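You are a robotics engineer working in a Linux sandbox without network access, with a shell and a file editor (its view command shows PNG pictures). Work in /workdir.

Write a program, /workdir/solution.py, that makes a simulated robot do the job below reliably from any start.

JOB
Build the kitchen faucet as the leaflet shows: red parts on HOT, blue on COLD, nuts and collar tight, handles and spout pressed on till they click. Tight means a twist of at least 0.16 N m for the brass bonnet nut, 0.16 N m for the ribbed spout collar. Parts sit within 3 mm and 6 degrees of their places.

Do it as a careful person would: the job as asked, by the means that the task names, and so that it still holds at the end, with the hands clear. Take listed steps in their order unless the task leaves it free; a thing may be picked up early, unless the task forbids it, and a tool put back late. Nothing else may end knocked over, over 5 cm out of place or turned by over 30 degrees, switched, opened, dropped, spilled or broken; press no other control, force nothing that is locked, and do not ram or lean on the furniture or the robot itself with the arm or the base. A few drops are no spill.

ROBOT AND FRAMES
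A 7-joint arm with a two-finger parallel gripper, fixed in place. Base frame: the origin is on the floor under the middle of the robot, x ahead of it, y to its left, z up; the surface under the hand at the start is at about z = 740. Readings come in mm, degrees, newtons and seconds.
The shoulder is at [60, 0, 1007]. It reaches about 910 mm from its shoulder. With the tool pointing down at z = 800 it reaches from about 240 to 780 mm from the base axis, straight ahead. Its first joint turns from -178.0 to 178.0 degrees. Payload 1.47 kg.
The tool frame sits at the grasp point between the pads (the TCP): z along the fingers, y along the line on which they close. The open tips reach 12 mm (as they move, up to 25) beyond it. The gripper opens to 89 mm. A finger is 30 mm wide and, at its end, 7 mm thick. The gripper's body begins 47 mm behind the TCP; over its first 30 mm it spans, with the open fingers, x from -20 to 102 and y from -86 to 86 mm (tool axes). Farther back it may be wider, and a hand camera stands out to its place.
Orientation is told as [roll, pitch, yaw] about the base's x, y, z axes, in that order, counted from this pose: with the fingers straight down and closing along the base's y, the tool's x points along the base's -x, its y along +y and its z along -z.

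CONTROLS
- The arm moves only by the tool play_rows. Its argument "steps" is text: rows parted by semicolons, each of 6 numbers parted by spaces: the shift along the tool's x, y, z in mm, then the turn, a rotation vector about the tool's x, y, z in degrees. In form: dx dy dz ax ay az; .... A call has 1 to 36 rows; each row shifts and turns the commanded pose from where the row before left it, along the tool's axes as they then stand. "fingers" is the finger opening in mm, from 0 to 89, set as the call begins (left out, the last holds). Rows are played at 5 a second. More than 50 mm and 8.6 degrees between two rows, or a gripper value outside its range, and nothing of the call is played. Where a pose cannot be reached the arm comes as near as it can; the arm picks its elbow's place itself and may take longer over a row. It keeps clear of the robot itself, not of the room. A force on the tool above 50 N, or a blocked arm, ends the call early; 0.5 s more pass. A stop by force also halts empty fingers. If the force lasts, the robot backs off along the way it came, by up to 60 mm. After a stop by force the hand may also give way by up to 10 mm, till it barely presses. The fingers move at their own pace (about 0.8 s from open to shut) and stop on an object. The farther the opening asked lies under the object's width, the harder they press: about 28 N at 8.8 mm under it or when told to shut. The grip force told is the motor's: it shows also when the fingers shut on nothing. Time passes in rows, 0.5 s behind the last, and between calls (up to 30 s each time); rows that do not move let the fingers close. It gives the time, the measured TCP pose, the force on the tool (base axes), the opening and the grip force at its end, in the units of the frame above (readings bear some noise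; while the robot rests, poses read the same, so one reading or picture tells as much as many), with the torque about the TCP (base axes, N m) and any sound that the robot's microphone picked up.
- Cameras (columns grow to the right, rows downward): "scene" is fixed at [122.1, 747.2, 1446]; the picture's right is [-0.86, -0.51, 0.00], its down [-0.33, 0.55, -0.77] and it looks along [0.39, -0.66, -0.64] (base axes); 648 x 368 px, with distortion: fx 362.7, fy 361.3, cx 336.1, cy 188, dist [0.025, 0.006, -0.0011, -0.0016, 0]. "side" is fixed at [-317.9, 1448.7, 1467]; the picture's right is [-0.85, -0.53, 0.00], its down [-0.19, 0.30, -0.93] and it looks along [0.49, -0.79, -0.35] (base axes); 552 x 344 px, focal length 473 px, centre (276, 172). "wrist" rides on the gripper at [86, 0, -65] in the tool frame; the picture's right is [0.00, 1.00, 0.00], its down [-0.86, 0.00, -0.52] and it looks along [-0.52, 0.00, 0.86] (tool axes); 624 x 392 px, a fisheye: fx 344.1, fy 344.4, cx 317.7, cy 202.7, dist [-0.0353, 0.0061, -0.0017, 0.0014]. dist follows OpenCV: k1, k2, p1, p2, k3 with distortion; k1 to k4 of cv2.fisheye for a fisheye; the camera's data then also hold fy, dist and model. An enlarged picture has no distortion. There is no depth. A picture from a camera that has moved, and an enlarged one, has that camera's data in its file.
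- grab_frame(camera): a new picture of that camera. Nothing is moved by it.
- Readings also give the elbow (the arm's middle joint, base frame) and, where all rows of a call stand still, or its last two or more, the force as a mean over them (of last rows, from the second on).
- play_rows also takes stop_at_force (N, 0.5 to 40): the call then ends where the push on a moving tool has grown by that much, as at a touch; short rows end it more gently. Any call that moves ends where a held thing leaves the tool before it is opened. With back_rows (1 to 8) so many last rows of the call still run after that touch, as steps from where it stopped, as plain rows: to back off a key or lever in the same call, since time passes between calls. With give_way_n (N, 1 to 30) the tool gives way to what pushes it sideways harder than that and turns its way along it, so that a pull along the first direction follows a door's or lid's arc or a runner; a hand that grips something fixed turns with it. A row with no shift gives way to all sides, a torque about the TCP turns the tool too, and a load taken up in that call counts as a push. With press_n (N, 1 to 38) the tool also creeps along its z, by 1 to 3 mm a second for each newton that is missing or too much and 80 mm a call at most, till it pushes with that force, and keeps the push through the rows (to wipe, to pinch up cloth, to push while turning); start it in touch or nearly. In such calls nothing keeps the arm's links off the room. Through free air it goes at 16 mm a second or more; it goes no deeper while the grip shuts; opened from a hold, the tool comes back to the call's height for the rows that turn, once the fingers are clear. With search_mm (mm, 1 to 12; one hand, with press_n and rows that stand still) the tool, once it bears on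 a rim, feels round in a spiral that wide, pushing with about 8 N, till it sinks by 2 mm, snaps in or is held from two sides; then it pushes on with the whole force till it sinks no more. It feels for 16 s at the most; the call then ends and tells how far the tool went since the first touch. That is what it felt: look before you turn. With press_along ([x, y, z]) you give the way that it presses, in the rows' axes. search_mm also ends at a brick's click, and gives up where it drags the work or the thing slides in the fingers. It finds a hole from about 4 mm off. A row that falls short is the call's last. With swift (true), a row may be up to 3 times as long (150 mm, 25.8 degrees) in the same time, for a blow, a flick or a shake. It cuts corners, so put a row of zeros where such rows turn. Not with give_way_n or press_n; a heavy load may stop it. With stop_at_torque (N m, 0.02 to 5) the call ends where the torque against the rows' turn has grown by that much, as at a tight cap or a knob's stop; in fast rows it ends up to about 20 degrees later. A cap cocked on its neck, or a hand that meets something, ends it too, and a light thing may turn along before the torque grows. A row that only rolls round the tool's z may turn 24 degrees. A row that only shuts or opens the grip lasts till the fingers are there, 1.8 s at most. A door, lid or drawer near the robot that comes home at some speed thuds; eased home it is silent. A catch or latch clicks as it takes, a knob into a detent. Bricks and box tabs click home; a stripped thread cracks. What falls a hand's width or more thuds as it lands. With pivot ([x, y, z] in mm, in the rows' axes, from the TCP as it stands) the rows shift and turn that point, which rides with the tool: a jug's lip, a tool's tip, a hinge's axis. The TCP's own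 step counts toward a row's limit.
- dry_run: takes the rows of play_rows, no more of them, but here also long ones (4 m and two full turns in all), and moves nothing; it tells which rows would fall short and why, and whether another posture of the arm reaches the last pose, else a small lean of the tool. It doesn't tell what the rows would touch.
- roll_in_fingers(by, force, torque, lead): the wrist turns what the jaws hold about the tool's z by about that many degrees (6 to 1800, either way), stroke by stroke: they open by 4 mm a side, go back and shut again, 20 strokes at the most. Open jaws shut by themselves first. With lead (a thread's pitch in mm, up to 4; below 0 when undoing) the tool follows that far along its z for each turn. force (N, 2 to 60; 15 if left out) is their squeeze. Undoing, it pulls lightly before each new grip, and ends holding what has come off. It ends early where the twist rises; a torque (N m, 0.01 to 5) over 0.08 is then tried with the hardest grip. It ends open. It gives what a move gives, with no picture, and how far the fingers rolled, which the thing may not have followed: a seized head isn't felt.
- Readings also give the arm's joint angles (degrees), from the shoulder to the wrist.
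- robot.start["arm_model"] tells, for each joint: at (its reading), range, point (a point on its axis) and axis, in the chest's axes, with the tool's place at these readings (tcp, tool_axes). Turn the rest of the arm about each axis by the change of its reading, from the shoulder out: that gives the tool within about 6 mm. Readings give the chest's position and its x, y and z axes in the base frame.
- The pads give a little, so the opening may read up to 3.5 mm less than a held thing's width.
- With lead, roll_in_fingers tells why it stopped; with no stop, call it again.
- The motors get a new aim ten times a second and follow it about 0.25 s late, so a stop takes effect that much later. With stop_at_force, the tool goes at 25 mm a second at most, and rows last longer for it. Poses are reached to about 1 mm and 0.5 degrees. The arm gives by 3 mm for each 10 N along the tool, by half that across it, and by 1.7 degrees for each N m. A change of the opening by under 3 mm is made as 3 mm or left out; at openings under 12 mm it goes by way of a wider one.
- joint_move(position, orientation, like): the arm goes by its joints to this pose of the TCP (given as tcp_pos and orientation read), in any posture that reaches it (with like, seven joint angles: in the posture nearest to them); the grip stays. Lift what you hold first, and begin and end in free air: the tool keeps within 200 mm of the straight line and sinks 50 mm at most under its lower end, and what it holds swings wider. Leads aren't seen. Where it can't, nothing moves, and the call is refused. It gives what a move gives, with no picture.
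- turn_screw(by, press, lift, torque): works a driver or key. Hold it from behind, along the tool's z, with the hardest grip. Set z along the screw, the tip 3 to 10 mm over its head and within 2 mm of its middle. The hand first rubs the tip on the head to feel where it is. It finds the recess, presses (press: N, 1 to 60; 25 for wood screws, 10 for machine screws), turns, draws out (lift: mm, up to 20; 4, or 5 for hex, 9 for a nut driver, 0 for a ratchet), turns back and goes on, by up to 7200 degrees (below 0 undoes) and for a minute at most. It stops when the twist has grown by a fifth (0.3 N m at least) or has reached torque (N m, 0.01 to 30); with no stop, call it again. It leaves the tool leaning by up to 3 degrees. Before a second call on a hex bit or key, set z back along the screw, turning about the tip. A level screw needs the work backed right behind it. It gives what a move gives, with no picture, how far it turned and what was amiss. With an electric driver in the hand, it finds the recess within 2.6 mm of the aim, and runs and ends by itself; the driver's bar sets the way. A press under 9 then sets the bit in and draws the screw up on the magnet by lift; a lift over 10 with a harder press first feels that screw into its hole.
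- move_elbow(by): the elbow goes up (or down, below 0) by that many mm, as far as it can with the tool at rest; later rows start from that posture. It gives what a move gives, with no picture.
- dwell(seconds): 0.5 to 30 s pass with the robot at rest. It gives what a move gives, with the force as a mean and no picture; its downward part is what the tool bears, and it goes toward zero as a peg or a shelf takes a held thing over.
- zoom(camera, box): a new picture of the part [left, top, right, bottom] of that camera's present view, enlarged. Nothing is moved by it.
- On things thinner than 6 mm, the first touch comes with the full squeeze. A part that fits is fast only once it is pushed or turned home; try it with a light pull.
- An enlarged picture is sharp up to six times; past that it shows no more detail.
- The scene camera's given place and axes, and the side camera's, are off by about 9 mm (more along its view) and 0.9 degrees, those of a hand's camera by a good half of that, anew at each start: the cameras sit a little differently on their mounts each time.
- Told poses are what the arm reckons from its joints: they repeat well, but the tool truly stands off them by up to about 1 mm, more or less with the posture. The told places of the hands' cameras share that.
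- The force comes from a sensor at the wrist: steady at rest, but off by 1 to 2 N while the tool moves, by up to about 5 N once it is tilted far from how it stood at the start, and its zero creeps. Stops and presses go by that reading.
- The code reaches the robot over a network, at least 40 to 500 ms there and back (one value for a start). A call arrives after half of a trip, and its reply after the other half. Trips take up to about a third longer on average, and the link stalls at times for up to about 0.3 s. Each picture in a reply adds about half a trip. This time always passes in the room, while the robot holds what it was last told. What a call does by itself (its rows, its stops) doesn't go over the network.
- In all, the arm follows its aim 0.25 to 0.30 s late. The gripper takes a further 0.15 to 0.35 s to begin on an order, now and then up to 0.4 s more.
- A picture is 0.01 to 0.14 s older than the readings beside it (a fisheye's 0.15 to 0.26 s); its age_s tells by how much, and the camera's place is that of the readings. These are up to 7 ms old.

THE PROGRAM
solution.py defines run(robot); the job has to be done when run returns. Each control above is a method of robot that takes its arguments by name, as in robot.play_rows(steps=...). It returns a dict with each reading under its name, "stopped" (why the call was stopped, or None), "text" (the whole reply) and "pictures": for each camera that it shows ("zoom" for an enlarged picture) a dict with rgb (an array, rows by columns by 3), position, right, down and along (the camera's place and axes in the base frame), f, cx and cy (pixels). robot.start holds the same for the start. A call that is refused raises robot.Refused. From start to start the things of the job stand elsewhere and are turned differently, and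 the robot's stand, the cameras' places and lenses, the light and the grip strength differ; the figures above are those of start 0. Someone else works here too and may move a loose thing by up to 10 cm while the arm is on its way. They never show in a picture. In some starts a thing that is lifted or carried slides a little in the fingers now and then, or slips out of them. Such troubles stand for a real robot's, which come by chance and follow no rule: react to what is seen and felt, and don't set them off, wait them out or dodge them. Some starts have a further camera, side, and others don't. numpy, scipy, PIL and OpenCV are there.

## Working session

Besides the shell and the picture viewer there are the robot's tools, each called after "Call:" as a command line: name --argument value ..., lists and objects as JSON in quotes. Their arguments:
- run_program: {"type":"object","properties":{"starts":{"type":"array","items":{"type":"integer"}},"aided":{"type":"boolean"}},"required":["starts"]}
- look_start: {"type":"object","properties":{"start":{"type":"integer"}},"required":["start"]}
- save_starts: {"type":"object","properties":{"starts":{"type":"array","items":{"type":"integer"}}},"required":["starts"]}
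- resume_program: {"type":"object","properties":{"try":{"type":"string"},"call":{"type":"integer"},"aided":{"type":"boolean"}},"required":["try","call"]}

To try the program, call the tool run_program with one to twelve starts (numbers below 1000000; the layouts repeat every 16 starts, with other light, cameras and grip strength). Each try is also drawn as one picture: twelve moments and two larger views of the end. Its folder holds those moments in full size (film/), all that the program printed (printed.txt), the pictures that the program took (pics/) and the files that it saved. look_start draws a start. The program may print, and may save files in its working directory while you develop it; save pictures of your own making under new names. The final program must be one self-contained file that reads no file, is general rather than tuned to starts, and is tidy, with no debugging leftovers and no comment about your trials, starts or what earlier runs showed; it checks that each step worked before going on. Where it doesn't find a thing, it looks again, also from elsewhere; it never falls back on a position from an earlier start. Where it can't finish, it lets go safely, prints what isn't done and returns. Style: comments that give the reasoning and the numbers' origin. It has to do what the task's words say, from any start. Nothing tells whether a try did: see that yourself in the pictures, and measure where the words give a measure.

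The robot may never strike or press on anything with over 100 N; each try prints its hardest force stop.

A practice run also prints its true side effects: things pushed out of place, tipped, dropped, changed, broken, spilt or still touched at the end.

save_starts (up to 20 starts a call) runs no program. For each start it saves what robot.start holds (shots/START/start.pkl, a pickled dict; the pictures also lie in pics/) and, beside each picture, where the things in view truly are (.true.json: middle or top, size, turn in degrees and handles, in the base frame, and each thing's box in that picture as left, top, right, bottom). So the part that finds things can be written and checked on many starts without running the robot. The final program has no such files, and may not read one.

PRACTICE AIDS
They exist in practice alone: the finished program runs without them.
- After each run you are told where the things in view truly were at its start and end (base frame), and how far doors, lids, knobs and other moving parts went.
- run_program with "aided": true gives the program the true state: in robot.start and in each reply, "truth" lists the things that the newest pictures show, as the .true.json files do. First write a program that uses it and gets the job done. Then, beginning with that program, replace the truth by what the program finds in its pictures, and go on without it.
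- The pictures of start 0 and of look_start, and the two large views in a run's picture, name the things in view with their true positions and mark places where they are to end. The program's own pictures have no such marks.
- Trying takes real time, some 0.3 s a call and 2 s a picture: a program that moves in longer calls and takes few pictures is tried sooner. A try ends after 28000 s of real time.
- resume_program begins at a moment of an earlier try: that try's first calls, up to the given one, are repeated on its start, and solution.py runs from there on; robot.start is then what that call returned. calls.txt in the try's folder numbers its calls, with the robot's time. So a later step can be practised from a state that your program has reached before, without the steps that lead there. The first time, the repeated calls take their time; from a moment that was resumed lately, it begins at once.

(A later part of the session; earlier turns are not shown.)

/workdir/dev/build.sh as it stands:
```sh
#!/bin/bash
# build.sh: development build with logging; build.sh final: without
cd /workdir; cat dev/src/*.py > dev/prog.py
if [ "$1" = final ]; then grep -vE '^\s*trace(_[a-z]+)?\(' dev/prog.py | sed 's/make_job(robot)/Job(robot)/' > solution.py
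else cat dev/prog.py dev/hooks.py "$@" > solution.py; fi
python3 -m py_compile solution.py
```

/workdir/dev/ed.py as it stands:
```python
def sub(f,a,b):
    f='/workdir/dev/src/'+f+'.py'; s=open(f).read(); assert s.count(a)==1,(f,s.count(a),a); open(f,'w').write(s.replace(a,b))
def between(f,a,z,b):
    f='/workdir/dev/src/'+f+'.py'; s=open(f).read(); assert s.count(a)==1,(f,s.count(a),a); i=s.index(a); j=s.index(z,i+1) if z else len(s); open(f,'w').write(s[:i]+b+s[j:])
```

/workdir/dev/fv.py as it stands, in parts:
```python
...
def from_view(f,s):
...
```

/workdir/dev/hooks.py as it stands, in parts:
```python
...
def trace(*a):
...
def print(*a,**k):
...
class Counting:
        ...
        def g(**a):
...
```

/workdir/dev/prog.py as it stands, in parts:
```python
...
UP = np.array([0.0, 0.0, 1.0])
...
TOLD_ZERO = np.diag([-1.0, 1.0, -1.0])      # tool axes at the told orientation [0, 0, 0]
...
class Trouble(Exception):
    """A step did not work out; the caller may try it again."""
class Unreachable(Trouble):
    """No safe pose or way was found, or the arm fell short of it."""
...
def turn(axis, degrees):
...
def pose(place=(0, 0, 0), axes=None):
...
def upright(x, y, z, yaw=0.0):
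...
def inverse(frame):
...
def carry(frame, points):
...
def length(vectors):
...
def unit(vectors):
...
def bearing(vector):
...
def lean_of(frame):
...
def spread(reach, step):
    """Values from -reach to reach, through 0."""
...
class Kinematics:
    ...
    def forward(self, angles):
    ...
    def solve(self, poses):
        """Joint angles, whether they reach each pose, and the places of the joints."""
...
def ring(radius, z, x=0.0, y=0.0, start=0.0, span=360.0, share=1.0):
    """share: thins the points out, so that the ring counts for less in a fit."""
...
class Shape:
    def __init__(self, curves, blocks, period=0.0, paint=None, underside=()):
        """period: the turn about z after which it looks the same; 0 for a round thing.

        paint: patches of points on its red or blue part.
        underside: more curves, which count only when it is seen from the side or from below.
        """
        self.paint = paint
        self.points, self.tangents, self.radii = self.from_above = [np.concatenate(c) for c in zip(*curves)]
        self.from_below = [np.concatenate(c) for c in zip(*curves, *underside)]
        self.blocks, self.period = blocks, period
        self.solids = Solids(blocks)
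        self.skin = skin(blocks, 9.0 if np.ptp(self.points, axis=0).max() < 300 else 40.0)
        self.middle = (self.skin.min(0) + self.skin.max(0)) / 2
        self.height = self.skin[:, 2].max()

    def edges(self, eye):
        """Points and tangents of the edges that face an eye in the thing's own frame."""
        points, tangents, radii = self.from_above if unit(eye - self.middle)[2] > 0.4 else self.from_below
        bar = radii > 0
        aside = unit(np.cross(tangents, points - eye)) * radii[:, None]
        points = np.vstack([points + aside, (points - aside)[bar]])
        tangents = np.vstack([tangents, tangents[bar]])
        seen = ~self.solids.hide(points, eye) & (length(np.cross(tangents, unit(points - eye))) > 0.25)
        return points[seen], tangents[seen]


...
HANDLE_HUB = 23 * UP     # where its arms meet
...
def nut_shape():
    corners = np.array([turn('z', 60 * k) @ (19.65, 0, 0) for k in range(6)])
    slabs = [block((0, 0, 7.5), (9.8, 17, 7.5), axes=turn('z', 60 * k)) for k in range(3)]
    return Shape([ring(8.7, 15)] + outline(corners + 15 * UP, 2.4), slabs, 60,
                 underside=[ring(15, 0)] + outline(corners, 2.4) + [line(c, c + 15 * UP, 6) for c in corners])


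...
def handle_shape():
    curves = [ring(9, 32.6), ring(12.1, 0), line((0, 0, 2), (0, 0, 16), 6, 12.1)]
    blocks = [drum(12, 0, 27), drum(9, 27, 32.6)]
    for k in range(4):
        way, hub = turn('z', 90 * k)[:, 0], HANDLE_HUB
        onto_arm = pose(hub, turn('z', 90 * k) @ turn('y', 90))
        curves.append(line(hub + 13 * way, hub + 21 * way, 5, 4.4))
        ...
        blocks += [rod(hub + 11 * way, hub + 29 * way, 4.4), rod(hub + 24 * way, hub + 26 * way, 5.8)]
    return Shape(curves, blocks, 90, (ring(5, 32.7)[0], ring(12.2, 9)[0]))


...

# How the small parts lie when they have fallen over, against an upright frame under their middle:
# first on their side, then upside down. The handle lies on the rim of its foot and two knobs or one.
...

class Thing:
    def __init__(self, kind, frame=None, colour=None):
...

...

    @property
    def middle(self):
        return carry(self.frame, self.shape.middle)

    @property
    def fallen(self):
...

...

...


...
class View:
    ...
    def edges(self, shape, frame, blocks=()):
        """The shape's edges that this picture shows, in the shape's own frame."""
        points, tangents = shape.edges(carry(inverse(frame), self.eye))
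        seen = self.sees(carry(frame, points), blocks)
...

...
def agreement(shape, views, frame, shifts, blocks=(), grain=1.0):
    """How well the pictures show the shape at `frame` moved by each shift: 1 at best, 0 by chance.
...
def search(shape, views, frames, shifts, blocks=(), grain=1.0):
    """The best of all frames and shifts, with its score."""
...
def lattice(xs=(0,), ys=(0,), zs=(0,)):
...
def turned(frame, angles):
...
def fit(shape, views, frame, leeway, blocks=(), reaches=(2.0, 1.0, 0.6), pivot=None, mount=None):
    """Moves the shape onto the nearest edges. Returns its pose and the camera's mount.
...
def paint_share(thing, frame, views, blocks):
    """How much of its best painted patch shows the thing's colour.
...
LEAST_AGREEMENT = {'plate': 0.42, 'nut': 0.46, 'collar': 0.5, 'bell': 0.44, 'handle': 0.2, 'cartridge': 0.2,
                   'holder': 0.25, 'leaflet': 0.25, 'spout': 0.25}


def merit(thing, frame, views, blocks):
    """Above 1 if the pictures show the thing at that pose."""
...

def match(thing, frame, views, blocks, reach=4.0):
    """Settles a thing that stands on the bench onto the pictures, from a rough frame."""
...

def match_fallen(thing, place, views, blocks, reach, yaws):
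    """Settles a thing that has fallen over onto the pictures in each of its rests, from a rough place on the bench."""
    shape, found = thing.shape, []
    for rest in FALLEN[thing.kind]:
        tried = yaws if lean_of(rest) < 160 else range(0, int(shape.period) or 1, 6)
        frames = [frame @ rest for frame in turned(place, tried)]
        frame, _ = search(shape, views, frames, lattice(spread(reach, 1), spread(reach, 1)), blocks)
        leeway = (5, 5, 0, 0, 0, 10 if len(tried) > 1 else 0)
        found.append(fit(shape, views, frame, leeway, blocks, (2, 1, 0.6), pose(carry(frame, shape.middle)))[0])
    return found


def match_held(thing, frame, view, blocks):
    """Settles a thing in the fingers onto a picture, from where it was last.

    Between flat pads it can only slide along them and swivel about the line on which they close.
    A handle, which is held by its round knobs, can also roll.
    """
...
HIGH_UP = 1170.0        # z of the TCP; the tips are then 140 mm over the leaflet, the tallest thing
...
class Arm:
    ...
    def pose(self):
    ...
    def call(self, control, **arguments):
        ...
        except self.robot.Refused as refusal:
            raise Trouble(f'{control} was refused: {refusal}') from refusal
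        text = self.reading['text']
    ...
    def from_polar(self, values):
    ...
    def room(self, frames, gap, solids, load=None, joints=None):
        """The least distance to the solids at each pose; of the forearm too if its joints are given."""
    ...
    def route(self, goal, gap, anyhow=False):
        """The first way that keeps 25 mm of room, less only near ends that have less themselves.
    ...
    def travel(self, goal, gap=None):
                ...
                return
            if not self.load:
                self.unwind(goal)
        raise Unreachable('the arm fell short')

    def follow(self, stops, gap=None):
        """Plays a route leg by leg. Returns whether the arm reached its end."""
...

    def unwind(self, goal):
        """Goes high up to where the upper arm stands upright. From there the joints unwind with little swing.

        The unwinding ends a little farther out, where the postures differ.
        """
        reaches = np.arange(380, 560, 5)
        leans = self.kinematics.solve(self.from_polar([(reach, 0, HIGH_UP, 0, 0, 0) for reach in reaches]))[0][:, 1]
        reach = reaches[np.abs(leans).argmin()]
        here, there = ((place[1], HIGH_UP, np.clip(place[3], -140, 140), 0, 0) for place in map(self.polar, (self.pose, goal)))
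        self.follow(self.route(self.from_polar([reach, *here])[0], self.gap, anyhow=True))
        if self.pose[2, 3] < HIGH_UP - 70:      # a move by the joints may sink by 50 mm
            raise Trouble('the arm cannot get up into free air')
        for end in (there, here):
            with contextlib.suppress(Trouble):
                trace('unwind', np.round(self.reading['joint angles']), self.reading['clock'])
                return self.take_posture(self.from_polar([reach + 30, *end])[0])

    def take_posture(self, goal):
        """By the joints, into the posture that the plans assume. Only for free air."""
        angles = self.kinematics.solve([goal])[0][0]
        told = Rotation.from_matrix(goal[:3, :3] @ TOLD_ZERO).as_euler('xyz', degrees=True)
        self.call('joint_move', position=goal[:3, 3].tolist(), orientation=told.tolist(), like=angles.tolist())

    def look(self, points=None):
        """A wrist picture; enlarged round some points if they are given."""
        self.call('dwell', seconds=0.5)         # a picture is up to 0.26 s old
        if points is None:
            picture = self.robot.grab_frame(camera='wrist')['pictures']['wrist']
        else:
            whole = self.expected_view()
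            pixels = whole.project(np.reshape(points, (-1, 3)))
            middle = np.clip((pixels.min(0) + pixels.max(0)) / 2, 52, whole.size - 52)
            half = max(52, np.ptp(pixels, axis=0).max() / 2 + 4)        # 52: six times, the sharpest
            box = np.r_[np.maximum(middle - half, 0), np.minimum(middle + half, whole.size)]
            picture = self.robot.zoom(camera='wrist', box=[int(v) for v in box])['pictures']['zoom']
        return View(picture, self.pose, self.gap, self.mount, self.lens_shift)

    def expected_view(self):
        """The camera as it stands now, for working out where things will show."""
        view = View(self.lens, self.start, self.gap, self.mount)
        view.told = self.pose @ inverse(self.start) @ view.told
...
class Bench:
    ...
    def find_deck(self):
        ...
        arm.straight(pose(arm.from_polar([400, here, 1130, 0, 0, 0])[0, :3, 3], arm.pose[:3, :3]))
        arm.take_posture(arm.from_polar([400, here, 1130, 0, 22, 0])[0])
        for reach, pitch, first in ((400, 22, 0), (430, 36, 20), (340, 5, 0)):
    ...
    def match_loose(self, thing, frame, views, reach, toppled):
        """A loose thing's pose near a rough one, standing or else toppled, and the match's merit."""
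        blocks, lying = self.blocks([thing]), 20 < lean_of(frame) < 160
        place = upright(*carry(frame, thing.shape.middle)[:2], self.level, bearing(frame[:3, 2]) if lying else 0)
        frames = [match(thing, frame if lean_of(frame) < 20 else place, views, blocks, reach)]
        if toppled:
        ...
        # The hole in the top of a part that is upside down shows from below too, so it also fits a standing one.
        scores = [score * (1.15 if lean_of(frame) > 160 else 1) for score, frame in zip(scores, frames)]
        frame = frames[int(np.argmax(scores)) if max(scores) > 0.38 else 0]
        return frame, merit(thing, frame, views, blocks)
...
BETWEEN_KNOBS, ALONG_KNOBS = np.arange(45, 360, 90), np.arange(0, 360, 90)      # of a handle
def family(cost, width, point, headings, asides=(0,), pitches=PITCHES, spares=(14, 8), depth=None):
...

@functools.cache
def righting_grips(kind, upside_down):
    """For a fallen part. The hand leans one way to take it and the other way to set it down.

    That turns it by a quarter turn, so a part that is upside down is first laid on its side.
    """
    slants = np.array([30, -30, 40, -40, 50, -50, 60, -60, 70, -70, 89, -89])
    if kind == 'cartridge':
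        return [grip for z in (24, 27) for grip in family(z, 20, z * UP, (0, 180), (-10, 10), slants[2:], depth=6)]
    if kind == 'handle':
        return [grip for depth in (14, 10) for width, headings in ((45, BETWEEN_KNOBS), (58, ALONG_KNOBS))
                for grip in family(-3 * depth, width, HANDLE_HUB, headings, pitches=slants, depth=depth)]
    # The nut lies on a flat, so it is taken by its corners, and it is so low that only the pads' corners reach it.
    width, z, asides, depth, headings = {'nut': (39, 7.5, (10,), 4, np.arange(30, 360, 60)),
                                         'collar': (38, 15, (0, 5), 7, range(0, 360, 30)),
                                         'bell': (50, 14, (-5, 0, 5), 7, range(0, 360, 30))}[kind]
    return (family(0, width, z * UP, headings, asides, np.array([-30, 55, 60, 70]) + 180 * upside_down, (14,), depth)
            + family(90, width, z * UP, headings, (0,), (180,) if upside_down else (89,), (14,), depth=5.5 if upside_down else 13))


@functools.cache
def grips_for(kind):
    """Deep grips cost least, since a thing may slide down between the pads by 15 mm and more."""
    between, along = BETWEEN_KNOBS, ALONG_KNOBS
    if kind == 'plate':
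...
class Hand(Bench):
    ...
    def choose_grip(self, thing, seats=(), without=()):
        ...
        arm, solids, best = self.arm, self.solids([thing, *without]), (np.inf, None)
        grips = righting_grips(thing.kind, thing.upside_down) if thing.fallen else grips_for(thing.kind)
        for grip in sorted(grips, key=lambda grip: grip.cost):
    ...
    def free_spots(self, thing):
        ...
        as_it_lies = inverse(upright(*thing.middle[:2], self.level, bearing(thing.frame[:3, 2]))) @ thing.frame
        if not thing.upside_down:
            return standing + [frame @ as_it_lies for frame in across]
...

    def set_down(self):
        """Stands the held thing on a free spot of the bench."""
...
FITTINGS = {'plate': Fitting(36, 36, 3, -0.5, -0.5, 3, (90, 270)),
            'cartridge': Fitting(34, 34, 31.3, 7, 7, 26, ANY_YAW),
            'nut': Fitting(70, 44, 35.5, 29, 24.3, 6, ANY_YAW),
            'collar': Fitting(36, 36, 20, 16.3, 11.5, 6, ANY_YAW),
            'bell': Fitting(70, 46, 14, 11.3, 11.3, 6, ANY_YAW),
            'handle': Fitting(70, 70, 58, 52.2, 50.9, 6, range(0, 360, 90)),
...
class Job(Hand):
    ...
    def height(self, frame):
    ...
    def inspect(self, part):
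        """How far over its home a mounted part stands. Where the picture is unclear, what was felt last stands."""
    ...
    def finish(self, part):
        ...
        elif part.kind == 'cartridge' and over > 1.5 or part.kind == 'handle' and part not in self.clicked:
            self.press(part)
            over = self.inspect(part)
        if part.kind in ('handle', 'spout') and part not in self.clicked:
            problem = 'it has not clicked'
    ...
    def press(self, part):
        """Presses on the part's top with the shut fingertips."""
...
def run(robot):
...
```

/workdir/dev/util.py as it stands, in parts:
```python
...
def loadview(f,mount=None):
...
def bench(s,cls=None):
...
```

```bash
cd /workdir; F='^\s+q |^lens|^close cal'; echo == 2; n=$(grep -n 'TEST: dropped' runs/039_start2/log.txt | tail -1 | cut -d: -f1); tail -n +$n runs/039_start2/log.txt | grep -vE "$F" | cut -c1-130 | head -48 | awk '/ p /{c++; if(c%2)next} {print}'; echo == 6;  n=$(grep -n -m1 'TEST nut' runs/039_start6/log.txt | cut -d: -f1); tail -n +$n runs/039_start6/log.txt | grep -vE "$F|^\s+p " | cut -c1-130 | head -42;  echo == 1; n=$(grep -n 'TEST: dropped' runs/039_start1/log.txt | tail -1 | cut -d: -f1); tail -n +$n runs/039_start1/log.txt | grep -vE "$F|^\s+p |rests" | cut -c1-130 | head -8
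```

```text
== 2
!! blue cartridge: TEST: dropped over the pipe; trying again
inspect blue cartridge 45 2.79 [-0.54 -0.72 25.08] 0.0
inspect blue cartridge 46 2.74 [-0.91 -0.51 26.66] 0.0
      p [ 1.1 -0.1 29.7] [-0.8 -0.2  2.7] 0.1
      p [ 0.6  0.4 28.3] [-0.4 -0.4  8.3] 0.4
      p [ 0.4 -0.5 25.8] [-1.  -0.4 11.9] 0.6
      p [ 0.8  0.5 23.5] [-0.6 -0.6 15.7] 0.8
      p [-0.5  0.3 18.3] [-0.7 -0.6 15.6] 0.8
      p [ 0.  -0.  13.7] [-0.  -0.4 15.4] 0.9
      p [-0.  -0.1  8.9] [-0.2  0.1 15.4] 0.9
      p [ 0.5 -0.3  8.3] [-2.4 -0.8 22.5] 0.9
      p [0.5 0.2 8.1] [ 0.4 -0.8 28.1] 1.5
      p [0.8 0.3 8. ] [-1.6 -0.4 36.2] 1.7
      p [0.5 0.2 8. ] [ 0.8  0.7 41. ] 2.1
pressed blue cartridge 8.0 0
inspect blue cartridge 47 3.04 [ 0.69  0.55 10.7 ] 0.0
    finish < fit_part
  ## at failure 365.0 [403.4, 345.9, 960.5] [0.0, 0.0, -134.9] F [0.5, 0.3, 0.5] M [-0.05, 0.07, 0.01] gap 50.2 
!! blue cartridge: it stands 4 mm too high; trying again
grip blue cartridge 27.4 (0, 16, 30, np.float64(0.0))
grip blue cartridge 27.4 (0, 16, 30, np.float64(0.0))
   rests [0.72 0.  ]
close blue cartridge 48 3.01 [0.79 0.12 0.  ] 0.0
   rests [0.63 0.  ]
close blue cartridge 49 2.62 [0.6  0.09 0.  ] 0.0
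lift stopped [-1.7 -1.3  0.7]
lift stopped [-1.9 -2.   0.5]
lift stopped [-1.3 -0.5 -0.6]
lift stopped [-0.6  0.3 -0.6]
lift stopped [-0.6  0.5 -0.6]
lift stopped [-0.4  0.5 -0.6]
      p [  0.2   0.1 -20.2] [0.8 0.1 0.9] 0.0
    take < mount < fit_part
  ## at failure 426.1 [403.3, 346.0, 966.3] [0.1, -0.2, -135.0] F [0.5, -0.2, 0.3] M [0.03, 0.07, 0.01] gap 29.7 
!! blue cartridge: the blue cartridge did not come up; trying again
== 6
!! TEST nut lean 180 view 60
   rests [0.57 0.17 0.52]
checked nut 64 [169.67 474.91] 180 1.22
grip nut 85.8 (np.int64(240), 39, 53, np.float64(80.0))
moving aside nut
grip nut 85.8 (np.int64(240), 39, 53, np.float64(80.0))
   rests [0.66 0.22 0.54]
close nut 66 1.57 [-0.17  0.13 15.  ] 180.0
grip nut 111.4 (50, 35.5, 46.5, np.float64(106.0))
  ## play_rows 699.0 [147.3, 454.8, 1110.3] [-0.1, 9.2, -158.8] F [0.2, 0.1, -0.2] M [-0.01, 0.02, -0.01] gap 45.9 ['out of reach,
unwind [  70.   31.   28.   54.  157.  -95. -110.] 700.2
   rests [0.73 0.13 0.55]
close nut 68 1.73 [-0.15  0.15  0.  ] 0.0
   rests [0.67 0.19 0.57]
close nut 69 1.6 [ 0.23 -0.31  0.  ] 0.1
  in hand nut 70 1.48 [0.64 0.58] [-3.89 -1.44  1.12] [-1.3  19.31  1.53]
  in hand nut 71 1.72 [0.76 0.63] [0.14 0.44 0.36] [ 2.08 -1.36 -3.42]
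grip nut 1.4 (0, 34, 48, np.float64(0.0))
grip nut 1.4 (0, 34, 48, np.float64(0.0))
   rests [0.38 0.29 0.55]
close nut 73 1.25 [ 1.   0.7 15. ] 180.0
    approach < take < mount < fit_part
  ## at failure 772.0 [180.7, 464.7, 846.1] [0.1, -0.1, -75.3] F [-0.3, 0.2, -0.3] M [-0.04, -0.04, 0.0] gap 46.2 
!! nut: no grip for the nut; trying again
grip nut 86.0 (np.int64(240), 39, 53, np.float64(80.0))
moving aside nut
grip nut 86.0 (np.int64(240), 39, 53, np.float64(80.0))
   rests [0.68 0.22 0.53]
close nut 75 1.58 [ 0.02 -0.   15.  ] 180.0
grip nut 111.1 (50, 35.5, 46.5, np.float64(106.0))
  ## play_rows 808.2 [160.5, 450.5, 1117.2] [-0.1, 8.1, -152.9] F [-0.2, 0.2, -0.5] M [-0.03, -0.03, 0.0] gap 46.2 ['out of reach,
unwind [  78.   30.    5.   51.  171.  -95. -126.] 809.5
   rests [0.74 0.17 0.55]
close nut 77 1.77 [ 0.25 -0.08  0.  ] 0.0
   rests [0.68 0.21 0.57]
close nut 78 1.57 [0.16 0.   0.  ] 0.1
  in hand nut 79 1.4 [0.41 0.6 ] [-6.72 -1.44  6.33] [-1.57 -3.05  1.24]
    take < move_aside < make_room < mount < fit_part
  ## at failure 854.1 [161.5, 453.2, 853.5] [0.3, 52.9, -150.2] F [0.3, 0.7, -0.3] M [-0.04, 0.01, -0.05] gap 46.6 
!! nut: the nut slid in the fingers; trying again
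grip nut 1.3 (0, 34, 48, np.float64(0.0))
grip nut 1.3 (0, 34, 48, np.float64(0.0))
== 1
!! blue handle: TEST: dropped over the pipe; trying again
inspect blue handle 99 0.0 [-0.81 -0.78 44.17] 15.1
checked blue handle 103 [ 298.61 -200.39] 0 0.67
  ## play_rows 1270.8 [147.1, -253.0, 1101.1] [-0.2, 6.4, -159.9] F [1.7, 0.3, -0.9] M [-0.04, 0.23, 0.01] gap 88.4 ["out of reach
unwind [-51.  -0. -20.  83.   0.  97. -91.] 1274.5
checked blue handle 107 [ 298.64 -200.33] 0 0.77
checked blue handle 109 [ 541.81 -248.5 ] 0 0.0
checked blue handle 117 [ 298.49 -200.17] 0 0.78
```

```bash
cd /workdir; F='^\s+q |^lens|^close cal'; echo == 13; n=$(grep -n -m1 'OK nut upside' runs/039_start13/log.txt | cut -d: -f1); tail -n +$n runs/039_start13/log.txt | grep -vE "$F|^\s+p |stroke|^tighten" | cut -c1-120 | head -64; grep -h "inspect" runs/039_start*/log.txt | awk '{print $2,$3,$4,$5}' | head -0; for s in 1 2 4 6 7 13; do grep -A3 'TEST: dropped' runs/039_start$s/log.txt | grep -m9 inspect | cut -c1-70 | head -9; done
```

```text
== 13
!! OK nut upside 1062
grip collar 35.0 (np.int64(-30), 38, 52, np.float64(30.0))
   rests [0.82 0.26 0.37]
close collar 117 1.54 [0.77 0.4  0.  ] 0.0
   rests [0.14 0.07 0.06]
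close collar 118 0.41 [-0.15  4.54  0.  ] 0.0
!!    set-up: the collar is not where it was
    reach_in < grasp < _grasp2 < take < tumble < run
  ## at failure 1078.4 [621.4, 314.7, 849.6] [0.0, -29.8, -90.4] F [-0.1, 0.1, -0.7] M [-0.06, 0.0, -0.01] gap 52.5 
!! TEST collar lean 0 view 118
   rests [0.61 0.21 0.36]
checked collar 122 [555.38 308.43] 0 1.51
grip collar 0.4 (0, 38, 52, np.float64(0.0))
grip collar 0.4 (0, 38, 52, np.float64(0.0))
   rests [0.84 0.28 0.41]
close collar 124 1.52 [0.97 0.06 0.  ] 0.0
   rests [0.84 0.32 0.44]
close collar 125 1.64 [0.36 0.28 0.  ] 0.0
  in hand collar 126 1.27 [0.85 0.74] [-1.11 -0.01  0.74] [-0.   -0.35  0.  ]
  in hand collar 127 0.98 [0.73 0.64] [0.07 0.03 0.05] [-0.    0.05 -0.  ]
foot collar 0 16.5
inspect collar 128 1.64 [-0.38 -0.09 16.66] -30.0
screwed collar 1081 [-0.24 -0.18  0.  ]
inspect collar 129 1.25 [ 0.15  0.48 12.37] -30.0
!! OK collar upside 1240
grip bell 48.1 (np.int64(-30), 50, 64, np.float64(40.0))
   rests [0.83 0.22 0.34]
close bell 130 1.7 [ 1.06 -1.02  0.  ] 0.0
   rests [0.82 0.29 0.11]
close bell 131 1.64 [-0.36 -0.51  0.  ] 0.0
  in hand bell 132 1.14 [0.81 0.55] [-0.09 -0.02  0.32] [ 0.   -0.39  0.  ]
  in hand bell 133 1.11 [0.67 0.37] [ 0.1  -0.01  0.23] [ 0.    0.01 -0.  ]
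grip bell 59.0 (np.int64(235), 50, 64, np.float64(55.0))
   rests [0.1  0.31 0.15]
close bell 135 0.3 [-4.34 25.2  21.71] 120.0
   rests [0.18 0.38 0.29]
checked bell 139 [568.37 312.51] 0 0.47
   rests [0.1  0.12 0.11]
checked bell 141 [592.16 149.82] 0 0.22
   rests [0.05 0.28 0.07]
checked bell 143 [718.11 176.77] 0 0.16
   rests [0.11 0.13 0.12]
checked bell 145 [743.98  28.85] 0 0.35
   rests [0.18 0.36 0.28]
checked bell 149 [570.75 329.15] 0 0.5
   rests [0.08 0.04 0.08]
checked bell 151 [565.1  176.15] 0 0.2
   rests [0.1  0.16 0.14]
checked bell 153 [743.46 171.05] 0 0.27
   rests [0.11 0.16 0.15]
checked bell 155 [743.67 137.05] 0 0.3
   rests [0.02 0.23 0.05]
checked bell 157 [422.75 136.9 ] 0 0.07
   rests [0.11 0.12 0.12]
checked bell 159 [743.47  29.95] 0 0.33
   rests [0.19 0.37 0.28]
checked bell 167 [570.91 329.36] 0 0.52
   rests [0.09 0.04 0.08]
checked bell 169 [575.23 175.3 ] 0 0.25
   rests [0.08 0.11 0.05]
checked bell 171 [589.59  88.49] 0 0.17
   rests [0.11 0.16 0.14]
checked bell 173 [743.99 138.77] 0 0.3
   rests [0.06 0.13 0.05]
inspect plate 31 1.47 [-0.55  0.62 -0.08] 90.2
inspect red cartridge 37 2.76 [-1.91 -0.2  26.  ] 0.0
inspect red cartridge 38 2.78 [-1.73 -0.15 25.8 ] 0.0
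inspect nut 52 1.76 [-0.88 -0.01 28.64] -30.4
inspect nut 53 1.76 [-1.11 -0.07 28.96] -30.4
inspect red handle 92 2.33 [-0.2   0.35 51.8 ] 0.2
inspect red handle 93 2.34 [-0.07  0.36 51.77] 0.1
inspect blue handle 99 0.0 [-0.81 -0.78 44.17] 15.1
inspect red cartridge 38 2.88 [-0.71 -0.15 24.65] 0.0
inspect red cartridge 39 2.86 [-1.04 -0.16 25.12] 0.0
inspect blue cartridge 45 2.79 [-0.54 -0.72 25.08] 0.0
inspect blue cartridge 46 2.74 [-0.91 -0.51 26.66] 0.0
inspect blue cartridge 43 3.19 [-0.18  0.91 27.4 ] 0.0
inspect blue cartridge 44 3.19 [-0.12  0.92 27.32] 0.0
inspect plate 30 1.66 [ 0.12 -0.04  0.06] 89.6
inspect plate 31 1.65 [ 0.11 -0.03  0.04] 89.6
inspect blue cartridge 43 3.32 [-1.17  0.24 26.46] -0.0
inspect blue cartridge 44 3.32 [-1.04  0.2  26.29] -0.0
inspect plate 36 1.61 [1.   0.46 0.33] 89.9
inspect plate 37 1.61 [1.05 0.39 0.25] 89.9
inspect red cartridge 43 2.67 [ 0.22  0.33 29.21] -0.0
inspect red cartridge 44 2.69 [ 0.13  0.47 29.27] -0.0
inspect red cartridge 41 2.93 [-0.93  0.17 25.93] -0.0
inspect red cartridge 42 2.91 [-1.11  0.11 26.15] -0.0
```

```bash
cd /workdir/dev; W=330 python3 mshow.py 039_start6:63:- 039_start6:64:- 039_start6:66:- 039_start6:73:- 039_start13:148:- 039_start13:149:- 039_start13:135:- 039_start13:118:collar 039_start1:99:- 039_start1:100:- 039_start1:101:- 039_start1:103:-; cd ..; for k in nut collar bell "cartridge"; do echo -n "$k: "; grep -h -B0 "inspect.* $k " runs/03[67]*/log.txt | sed 's/.*\[//; s/\].*//' | awk '{print $3}' | sort -n | tr '\n' ' ' | cut -c1-900; echo; done
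```

```text
nut:                                                                    24.08 24.09 24.13 24.21 24.33 24.45 24.46 24.48 24.52 24.55 24.62 24.63 24.64 24.68 24.74 24.74 24.75 24.87 24.88 24.92 24.95 24.95 25.04 25.05 25.07 25.09 25.1 25.14 25.16 25.16 25.17 25.21 25.28 25.36 28.87 28.91 28.92 29.05 29.11 29.12 29.15 29.16 29.2 29.21 29.23 29.24 29.25 29.25 29.25 29.26 29.26 29.26 29.26 29.26 29.27 29.28 29.28 29.3 29.3 29.33 29.34 29.35 29.43 29.61 29.62 29.67 29.73 29.75 

collar:                                  11.67 11.73 11.79 11.87 11.87 11.91 11.94 12.02 12.02 12.03 12.09 12.09 12.17 12.21 12.29 12.31 12.39 15.87 16.29 16.31 16.33 16.34 16.4 16.41 16.42 16.45 16.5 16.51 16.61 16.7 16.74 16.8 16.81 16.9 

bell:                                 11.03 11.06 11.09 11.11 11.12 11.28 11.31 11.32 11.34 11.35 11.37 11.38 11.4 11.43 11.43 11.45 11.48 11.49 11.5 11.52 11.52 11.53 11.53 11.6 11.62 11.67 11.72 11.73 11.73 11.74 11.78 11.94 11.94 

cartridge:                                           5.29 5.99 6.19 6.55 7.09 7.27 7.28 7.32 7.43 7.47 7.6 7.61 7.62 7.65 7.69 7.69 7.8 7.8 7.89 7.9 7.9 7.92 7.94 7.94 7.96 7.99 8.1 8.15 8.22 8.27 8.37 8.43 8.44 9.49 9.52 9.55 10.47 10.62 10.88 11.09 11.69 11.7 12.67 
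```

View /tmp/a.png

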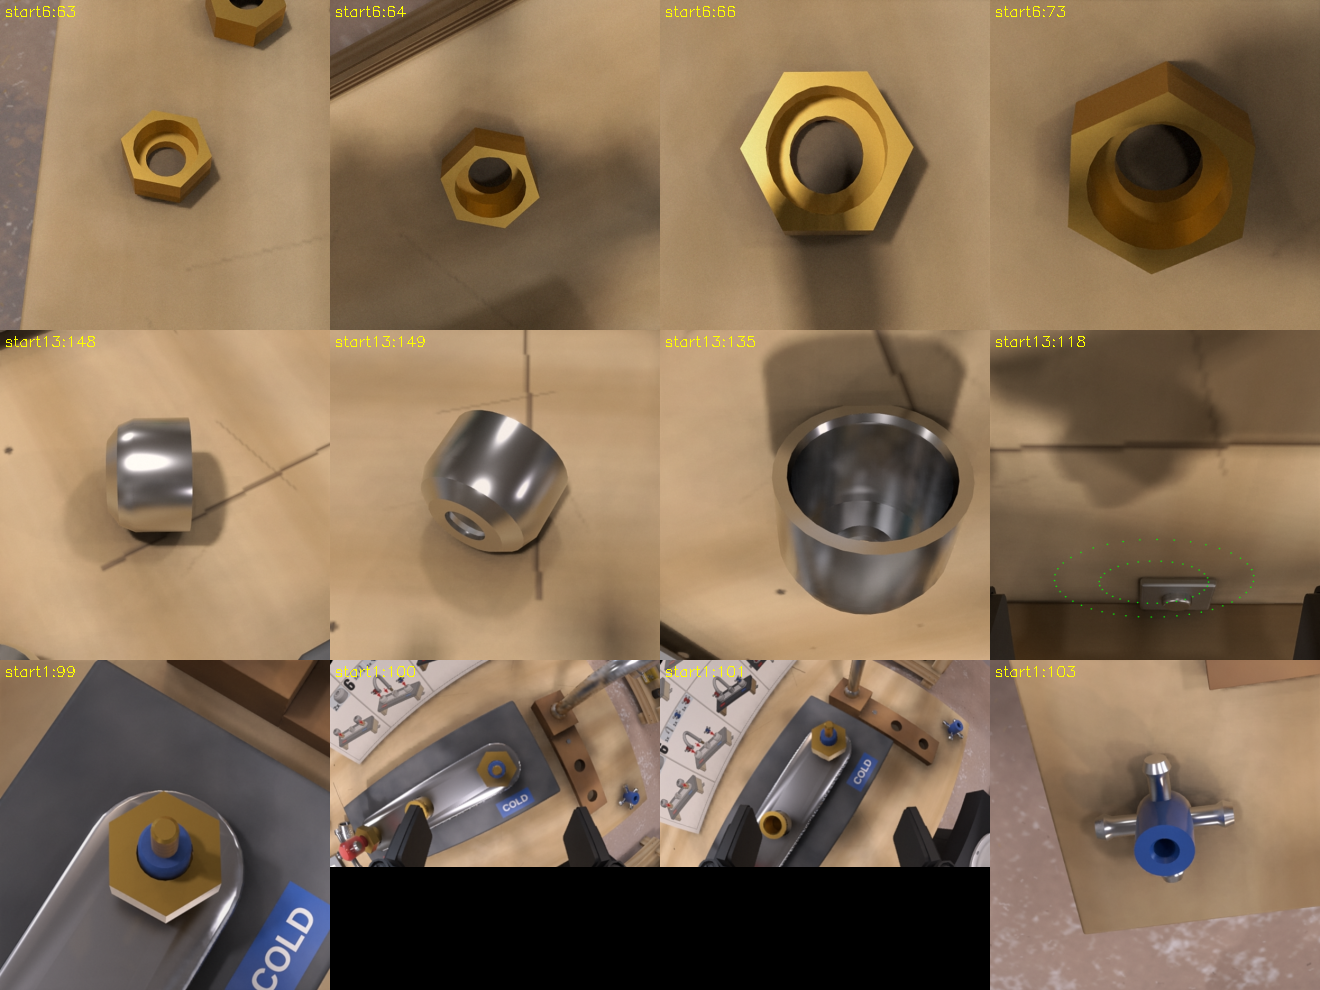

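```bash
cd /workdir/dev; cat > x.py <<'EOF'
from ed import *
sub('30_shapes','underside: more curves, which count only when it is seen from the side or from below.','underside: more curves, which count only when it has toppled.')
sub('30_shapes','''self.radii = self.from_above = [''','''self.radii = self.top_curves = [''')
sub('30_shapes','''self.from_below = [''','''self.all_curves = [''')
sub('30_shapes','''    def edges(self, eye):''','''    def edges(self, eye, toppled):''')
sub('30_shapes','''self.from_above if unit(eye - self.middle)[2] > 0.4 else self.from_below''','''self.all_curves if toppled else self.top_curves''')
sub('40_vision','''shape.edges(carry(inverse(frame), self.eye))''','''shape.edges(carry(inverse(frame), self.eye), rest_of(frame) != STANDING)''')
sub('30_shapes','underside=[ring(15, 0)] + outline','underside=[ring(13.7, 0)] + outline')
sub('30_shapes','''    return Shape(curves, blocks, 90, (ring(5, 32.7)[0], ring(12.2, 9)[0]))''','''    return Shape(curves, blocks, 90, (ring(5, 32.7)[0], ring(12.2, 9)[0]))''')
between('30_shapes','# How the small parts lie','class Thing:','''# How the small parts lie when they have fallen over, against an upright frame under their middle.
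# On its side, the handle lies on the rim of its foot and two knobs or one.
FALLEN = {'cartridge': [pose((-31, 0, 10.1), turn('y', 90))],
          'handle': [pose((-17, 0, 10.4), turn('y', 60.3) @ turn('z', 45)), pose((-14, 0, 8.8), turn('y', 47)),
                     pose(32.6 * UP, turn('y', 180))],
          'nut': [pose((-7.5, 0, 17), turn('y', 90) @ turn('z', 30)), pose(15 * UP, turn('y', 180))],
          'collar': [pose((-15, 0, 19), turn('y', 90)), pose(30 * UP, turn('y', 180))],
          'bell': [pose((-18, 0, 25.2), turn('y', 90)), pose(36 * UP, turn('y', 180))]}
STANDING, LYING, UPSIDE_DOWN = range(3)


def rest_of(frame):
    return int(np.digitize(lean_of(frame), (30, 150)))


''')
between('30_shapes','''    @property
    def fallen(self):''','''    @property
    def blocks(self):''','''    @property
    def fallen(self):
        return rest_of(self.frame) != STANDING

''')
sub('45_finding','tried = yaws if lean_of(rest) < 160 else','tried = yaws if rest_of(rest) == LYING else')
sub('60_bench','self.blocks([thing]), 20 < lean_of(frame) < 160','self.blocks([thing]), rest_of(frame) == LYING')
sub('60_bench','frame if lean_of(frame) < 20 else place','frame if rest_of(frame) == STANDING else place')
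sub('60_bench','(1.15 if lean_of(frame) > 160 else 1)','(1.15 if rest_of(frame) == UPSIDE_DOWN else 1)')
sub('80_hand','righting_grips(thing.kind, thing.upside_down)','righting_grips(thing.kind, rest_of(thing.frame))')
between('80_hand','''        if not thing.upside_down:''','    def set_down(self):','''        if rest_of(thing.frame) == LYING:
            return standing + [frame @ as_it_lies for frame in across]
        period, side = int(thing.shape.period), turn('y', 90) @ turn('z', thing.shape.period / 2)
        on_its_side = pose(-(thing.shape.skin @ side[2]).min() * UP, side)
        return [seat for frame in across for rest in (on_its_side, as_it_lies)
                for seat in turned(frame @ rest, range(0, 360, period or 30))]

''')
between('70_grips','@functools.cache\ndef righting_grips','@functools.cache\ndef grips_for','''@functools.cache
def righting_grips(kind, rest):
    """For a fallen part. The hand leans one way to take it and the other way to set it down.

    That turns it by a quarter turn, so a part that is upside down is first laid on its side.
    Near the bench the hand can lean by 70 degrees with its camera on top, and by 40 the other way.
    """
    slants = np.array([30, -30, 40, -40, 50, -50, 60, -60, 70, -70, 89, -89])
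    if kind == 'cartridge':
        return [grip for z in (24, 27) for grip in family(z, 20, z * UP, (0, 180), (-10, 10), slants[2:], depth=6)]
    if kind == 'handle' and rest == LYING:
        return [grip for depth in (14, 10) for width, headings in ((45, BETWEEN_KNOBS), (58, ALONG_KNOBS))
                for grip in family(-3 * depth, width, HANDLE_HUB, headings, pitches=slants, depth=depth)]
    # The nut lies on a flat, so it is taken by its corners. Only the pads' corners reach it, or the handle's foot.
    width, z, asides, depth, headings = {'nut': (39, 7.5, (10,), 4, np.arange(30, 360, 60)),
                                         'handle': (24, 8, (10,), 6, BETWEEN_KNOBS),
                                         'collar': (38, 15, (0, 5), 7, range(0, 360, 30)),
                                         'bell': (50, 14, (-5, 0, 5), 7, range(0, 360, 30))}[kind]
    slants, straight, deep = (np.array([-30, 55, 60, 70]), 89, 13) if rest == LYING else (np.array([150, 235, 240, 250]), 180, 5.5)
    return (family(0, width, z * UP, headings, asides, slants, (14,), depth)
            + family(90, width, z * UP, headings, (0,), (straight,), (14,), deep))


''')
sub('90_job','''            self.press(part)
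            over = self.inspect(part)
''','''            self.press(part)
            over = self.height(part.frame) - FITTINGS[part.kind].home       # as felt; a picture tells it only to 4 mm
''')
sub('50_motion','''            raise Trouble(f'{control} was refused''','''            raise Unreachable(f'{control} was refused''')
sub('50_motion','''            if not self.load:
                self.unwind(goal)
        raise''','''            self.unwind(goal)
        raise''')
between('50_motion','    def unwind(self, goal):','    def look(self','''    def unwind(self, goal):
        """Goes high up to where the upper arm stands upright. From there the joints unwind with little swing.

        The unwinding ends a little farther out, where the postures differ.
        """
        reaches = np.arange(380, 560, 5)
        leans = self.kinematics.solve(self.from_polar([(reach, 0, HIGH_UP, 0, 0, 0) for reach in reaches]))[0][:, 1]
        reach = reaches[np.abs(leans).argmin()]
        here, there = ((place[1], HIGH_UP, np.clip(place[3], -140, 140), 0, 0) for place in map(self.polar, (self.pose, goal)))
        with contextlib.suppress(Unreachable):      # with a joint at its end, the arm may not get that far
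            self.follow(self.route(self.from_polar([reach, *here])[0], self.gap, anyhow=True))
        trace('unwind', np.round(self.reading['joint angles']), self.reading['clock'])
        for angles in self.joint_route(self.kinematics.solve(self.from_polar([reach + 30, *there]))[0][0]):
            self.take_posture(angles)

    def joint_route(self, end):
        """Postures that lead to `end` with 50 mm of room, or as much as there is at the start."""
        start, solids, dice = np.array(self.reading['joint angles']), self.obstacles(), np.random.default_rng(0)
        for attempt in range(400):
            via = np.clip(dice.uniform(np.minimum(start, end) - 20, np.maximum(start, end) + 20), *(self.kinematics.limits + (5, -5)).T)
            stops = [start, via, end] if attempt else [start, end]
            postures = np.vstack([np.linspace(a, b, 25) for a, b in zip(stops, stops[1:])])
            rotations, places, joints, _ = self.kinematics.forward(np.radians(postures))
            rooms = self.room([pose(*both) for both in zip(places, rotations)], self.gap, solids, self.load, joints)
            # The hand is also kept well away from the robot's own shoulder.
            if rooms.min() > min(50, rooms[0] - 3) and length(places - self.kinematics.shoulder).min() > 280:
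                return stops[1:]
        raise Unreachable('the arm cannot unwind')

    def take_posture(self, angles):
        """Turns all joints evenly to these angles. A move that swings the tool far aside is refused, so it is halved."""
        start = np.array(self.reading['joint angles'])
        rotations, places = self.kinematics.forward(np.radians([angles]))[:2]
        told = Rotation.from_matrix(rotations[0] @ TOLD_ZERO).as_euler('xyz', degrees=True)
        try:
            self.call('joint_move', position=places[0].tolist(), orientation=told.tolist(), like=angles.tolist())
        except Unreachable:
            if np.abs(angles - start).max() < 30:
                raise
            self.take_posture((start + angles) / 2)
            if np.abs(angles - self.reading['joint angles']).max() > 0.75 * np.abs(angles - start).max():
                raise
            self.take_posture(angles)

''')
sub('60_bench','''arm.take_posture(arm.from_polar([400, here, 1130, 0, 22, 0])[0])''','''arm.take_posture(arm.kinematics.solve(arm.from_polar([400, here, 1130, 0, 22, 0]))[0][0])''')
EOF
python3 x.py; ./build.sh; cat > y.py <<'EOF'
from fv import *
prog.trace=lambda *a:print(*a,end=' ')
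def test(run,ns,kind,colour=None,c=None):
    s=int(run.split('start')[1]); b,v=from_view(f'../runs/{run}/view{ns[-1]:03d}.pkl',s); Vs=[loadview(f'../runs/{run}/view{k:03d}.pkl') for k in ns]
    T=[x for x in b.things if x.kind==kind and x.colour==colour and (x.frame is None or x.fallen)]; t=T[0] if T else Thing(kind,colour=colour); t.frame=None
    if c is None:
        p=v.camera[:3,:3]@np.r_[(v.size/2-v.centre)/v.focal,1]; c=v.eye+p*(b.level+15-v.eye[2])/p[2]
    print(run,ns,kind,end=' '); g,m=b.match_loose(t,upright(c[0],c[1],b.level),Vs,16,True); print('merit',round(m,2),'agree',round(agreement(t.shape,Vs,g,lattice(),b.blocks())[0],2),'lean',round(lean_of(g)),round(bearing(g[:3,2])),carry(g,t.shape.middle)[:2])
for a in (('039_start6',(63,64),'nut'),('039_start6',(66,),'nut'),('039_start6',(73,),'nut'),('039_start13',(138,139),'bell'),('039_start13',(148,149),'bell'),('039_start13',(166,167),'bell'),('039_start13',(140,141),'bell'),('039_start13',(154,155),'bell'),('039_start13',(156,157),'bell'),
  ('039_start1',(102,103),'handle','blue'),('039_start1',(106,107),'handle','blue'),('039_start1',(85,86),'collar'),('038_start1',(42,43),'bell'),('038_start6',(40,41),'bell'),('038_start1',(58,59),'collar'),('038_start2',(51,52),'collar'),('038_start5',(48,49),'collar'),('038_start6',(56,57),'collar'),('038_start6',(69,70),'collar'),('038_start5',(64,65),'nut'),('037_start75',(92,),'bell'),('037_start75',(93,),'bell'),('039_start13',(121,122),'collar')): test(*a)
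b,v=from_view('../runs/039_start4/view091.pkl',4); a=b.arm
for q in ([176,-14,-130,89,-174,-64,137],[176,-6,-89,105,173,-51,-175],[24,41,3,36,-173,-95,136],[76,-10,8,159,176,24,-176]):
    a.reading['joint angles']=q; t0=time.time(); e=a.kinematics.solve(a.from_polar([480,50,1170,-40,0,0]))[0][0]
    print(np.round(a.joint_route(e)),round(time.time()-t0,1))
EOF
python3 y.py
```

```text
039_start6 (63, 64) nut    rests [0.57 0.18 0.74] merit 1.5 agree 0.69 lean 180 34 [169.66 474.91]
039_start6 (66,) nut    rests [0.66 0.29 0.85] merit 1.74 agree 0.8 lean 180 34 [169.73 475.12]
039_start6 (73,) nut    rests [0.45 0.3  0.74] merit 1.53 agree 0.7 lean 180 40 [180.78 465.77]
039_start13 (138, 139) bell    rests [0.18 0.45 0.29] merit 0.96 agree 0.42 lean 90 153 [570.45 326.46]
039_start13 (148, 149) bell    rests [0.18 0.3  0.28] merit 0.49 agree 0.22 lean 0 0 [570.53 329.31]
039_start13 (166, 167) bell    rests [0.18 0.46 0.27] merit 0.95 agree 0.42 lean 90 153 [570.33 326.38]
039_start13 (140, 141) bell    rests [0.1  0.12 0.11] merit 0.22 agree 0.1 lean 0 0 [591.99 150.15]
039_start13 (154, 155) bell    rests [0.1  0.15 0.15] merit 0.28 agree 0.12 lean 0 0 [744.14 141.45]
039_start13 (156, 157) bell    rests [0.02 0.23 0.05] merit 0.07 agree 0.03 lean 0 0 [422.89 141.34]
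039_start1 (102, 103) handle    rests [0.13 0.13 0.11 0.51] merit 2.44 agree 0.49 lean 180 -1 [ 299.01 -197.02]
039_start1 (106, 107) handle    rests [0.12 0.15 0.1  0.44] merit 2.09 agree 0.42 lean 180 -1 [ 299.22 -197.08]
039_start1 (85, 86) collar    rests [0.18 0.32 0.13] merit 0.39 agree 0.2 lean 0 0 [510.92 365.19]
038_start1 (42, 43) bell    rests [0.21 0.59 0.23] merit 1.22 agree 0.54 lean 90 -53 [433.91 439.65]
038_start6 (40, 41) bell    rests [0.13 0.61 0.24] merit 1.22 agree 0.54 lean 90 170 [181.44 655.85]
038_start1 (58, 59) collar    rests [0.13 0.55 0.21] merit 0.86 agree 0.43 lean 90 -36 [499.57 367.94]
038_start2 (51, 52) collar    rests [0.19 0.61 0.23] merit 1.15 agree 0.58 lean 90 -164 [ 15.28 523.74]
038_start5 (48, 49) collar    rests [0.14 0.63 0.18] merit 1.12 agree 0.56 lean 90 -8 [170.42 567.73]
038_start6 (56, 57) collar    rests [0.16 0.55 0.16] merit 1.01 agree 0.51 lean 90 151 [350.89 317.54]
038_start6 (69, 70) collar    rests [0.51 0.23 0.68] merit 1.35 agree 0.68 lean 180 0 [319.88 289.23]
038_start5 (64, 65) nut    rests [0.16 0.59 0.11] merit 1.55 agree 0.71 lean 90 109 [382.67 142.15]
037_start75 (92,) bell    rests [0.44 0.33 0.81] merit 1.82 agree 0.8 lean 180 0 [563.21 511.23]
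037_start75 (93,) bell    rests [0.26 0.42 0.82] merit 1.77 agree 0.78 lean 180 0 [563.21 511.65]
039_start13 (121, 122) collar    rests [0.61 0.29 0.36] merit 1.51 agree 0.75 lean 0 0 [555.37 308.43]
[[50.  4.  0. 78.  0. 98. 40.]] 0.0
[[50.  4.  0. 78.  0. 98. 40.]] 0.0
[[50.  4.  0. 78.  0. 98. 40.]] 0.0
[[50.  4.  0. 78.  0. 98. 40.]] 0.0
```

```bash
cd /workdir/dev; cat > x.py <<'EOF'
from ed import *
between('45_finding','def match_fallen(','def match_held(','''def match_fallen(thing, place, views, blocks, reach, yaws):
    """Settles a thing that has fallen over onto the pictures, from a rough place on the bench.

    Returns a pose for each of its rests, and on its side for each quarter of the yaws.
    """
    shape, found = thing.shape, []
    for rest in FALLEN[thing.kind]:
        tried = yaws if rest_of(rest) == LYING else range(0, int(shape.period) or 1, 6)
        leeway = (5, 5, 0, 0, 0, 10 if len(tried) > 1 else 0)
        for first in range(0, len(tried), 15):
            frames = [frame @ rest for frame in turned(place, tried[first:first + 15])]
            frame, _ = search(shape, views, frames, lattice(spread(reach, 1), spread(reach, 1)), blocks)
            found.append(fit(shape, views, frame, leeway, blocks, (2, 1, 0.6), pose(carry(frame, shape.middle)))[0])
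    return found


''')
between('45_finding','def merit(thing','def match(thing','''TOPPLED_AGREEMENT = 0.35        # chrome on its side mirrors the bench


def merit(thing, frame, views, blocks):
    """Above 1 if the pictures show the thing at that pose."""
    if thing.colour and paint_share(thing, frame, views, blocks) < 0.3:
        return 0.0
    least = LEAST_AGREEMENT[thing.kind] if rest_of(frame) == STANDING else min(LEAST_AGREEMENT[thing.kind], TOPPLED_AGREEMENT)
    return agreement(thing.shape, views, frame, lattice(), blocks)[0] / least


''')
sub('45_finding',"""'spout': 0.25}


TOPPLED""","""'spout': 0.25}
TOPPLED""")
sub('60_bench','''if max(scores) > 0.38 else 0]''','''if max(scores) > TOPPLED_AGREEMENT else 0]''')
EOF
python3 x.py; ./build.sh; sed -i '/^b,v=from_view/,$d' y.py; python3 y.py; W=330 python3 mshow.py 039_start1:85:- 039_start1:86:-
```

```text
039_start6 (63, 64) nut    rests [0.57 0.17 0.16 0.16 0.18 0.74] merit 1.97 agree 0.69 lean 180 34 [169.66 474.91]
039_start6 (66,) nut    rests [0.66 0.29 0.17 0.23 0.08 0.85] merit 2.28 agree 0.8 lean 180 34 [169.73 475.12]
039_start6 (73,) nut    rests [0.45 0.16 0.3  0.16 0.22 0.74] merit 2.01 agree 0.7 lean 180 40 [180.78 465.77]
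039_start13 (138, 139) bell    rests [0.18 0.2  0.45 0.21 0.33 0.29] merit 1.21 agree 0.42 lean 90 153 [570.45 326.46]
039_start13 (148, 149) bell    rests [0.18 0.21 0.3  0.22 0.36 0.28] merit 1.04 agree 0.36 lean 90 -27 [576.12 323.04]
039_start13 (166, 167) bell    rests [0.18 0.21 0.46 0.21 0.32 0.27] merit 1.19 agree 0.42 lean 90 153 [570.33 326.38]
039_start13 (140, 141) bell    rests [0.1  0.02 0.15 0.1  0.12 0.11] merit 0.22 agree 0.1 lean 0 0 [591.99 150.15]
039_start13 (154, 155) bell    rests [0.1  0.11 0.13 0.15 0.14 0.15] merit 0.28 agree 0.12 lean 0 0 [744.14 141.45]
039_start13 (156, 157) bell    rests [0.02 0.23 0.17 0.18 0.11 0.05] merit 0.07 agree 0.03 lean 0 0 [422.89 141.34]
039_start1 (102, 103) handle    rests [0.13 0.13 0.11 0.12 0.13 0.08 0.09 0.11 0.09 0.51] merit 2.44 agree 0.49 lean 180 -1 [ 299.01 -197.02]
039_start1 (106, 107) handle    rests [0.12 0.15 0.08 0.12 0.1  0.1  0.11 0.1  0.09 0.44] merit 2.09 agree 0.42 lean 180 -1 [ 299.22 -197.08]
039_start1 (85, 86) collar    rests [0.18 0.29 0.32 0.29 0.46 0.13] merit 1.35 agree 0.47 lean 90 -27 [516.58 369.42]
038_start1 (42, 43) bell    rests [0.21 0.29 0.31 0.29 0.59 0.23] merit 1.53 agree 0.54 lean 90 -53 [433.91 439.65]
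038_start6 (40, 41) bell    rests [0.13 0.25 0.61 0.22 0.27 0.24] merit 1.54 agree 0.54 lean 90 170 [181.44 655.85]
038_start1 (58, 59) collar    rests [0.13 0.34 0.36 0.34 0.55 0.21] merit 1.23 agree 0.43 lean 90 -36 [499.57 367.94]
038_start2 (51, 52) collar    rests [0.19 0.61 0.35 0.61 0.36 0.23] merit 1.64 agree 0.58 lean 90 -164 [ 15.28 523.74]
038_start5 (48, 49) collar    rests [0.14 0.42 0.5  0.36 0.63 0.18] merit 1.6 agree 0.56 lean 90 -8 [170.42 567.73]
038_start6 (56, 57) collar    rests [0.16 0.36 0.55 0.33 0.45 0.16] merit 1.44 agree 0.51 lean 90 151 [350.89 317.54]
038_start6 (69, 70) collar    rests [0.51 0.19 0.23 0.26 0.2  0.68] merit 1.94 agree 0.68 lean 180 0 [319.88 289.23]
038_start5 (64, 65) nut    rests [0.16 0.09 0.59 0.1  0.56 0.11] merit 2.04 agree 0.71 lean 90 109 [382.67 142.15]
037_start75 (92,) bell    rests [0.44 0.21 0.33 0.25 0.27 0.81] merit 2.29 agree 0.8 lean 180 0 [563.21 511.23]
037_start75 (93,) bell    rests [0.26 0.25 0.24 0.42 0.2  0.82] merit 2.22 agree 0.78 lean 180 0 [563.21 511.65]
039_start13 (121, 122) collar    rests [0.61 0.19 0.21 0.29 0.18 0.36] merit 1.51 agree 0.75 lean 0 0 [555.37 308.43]
```

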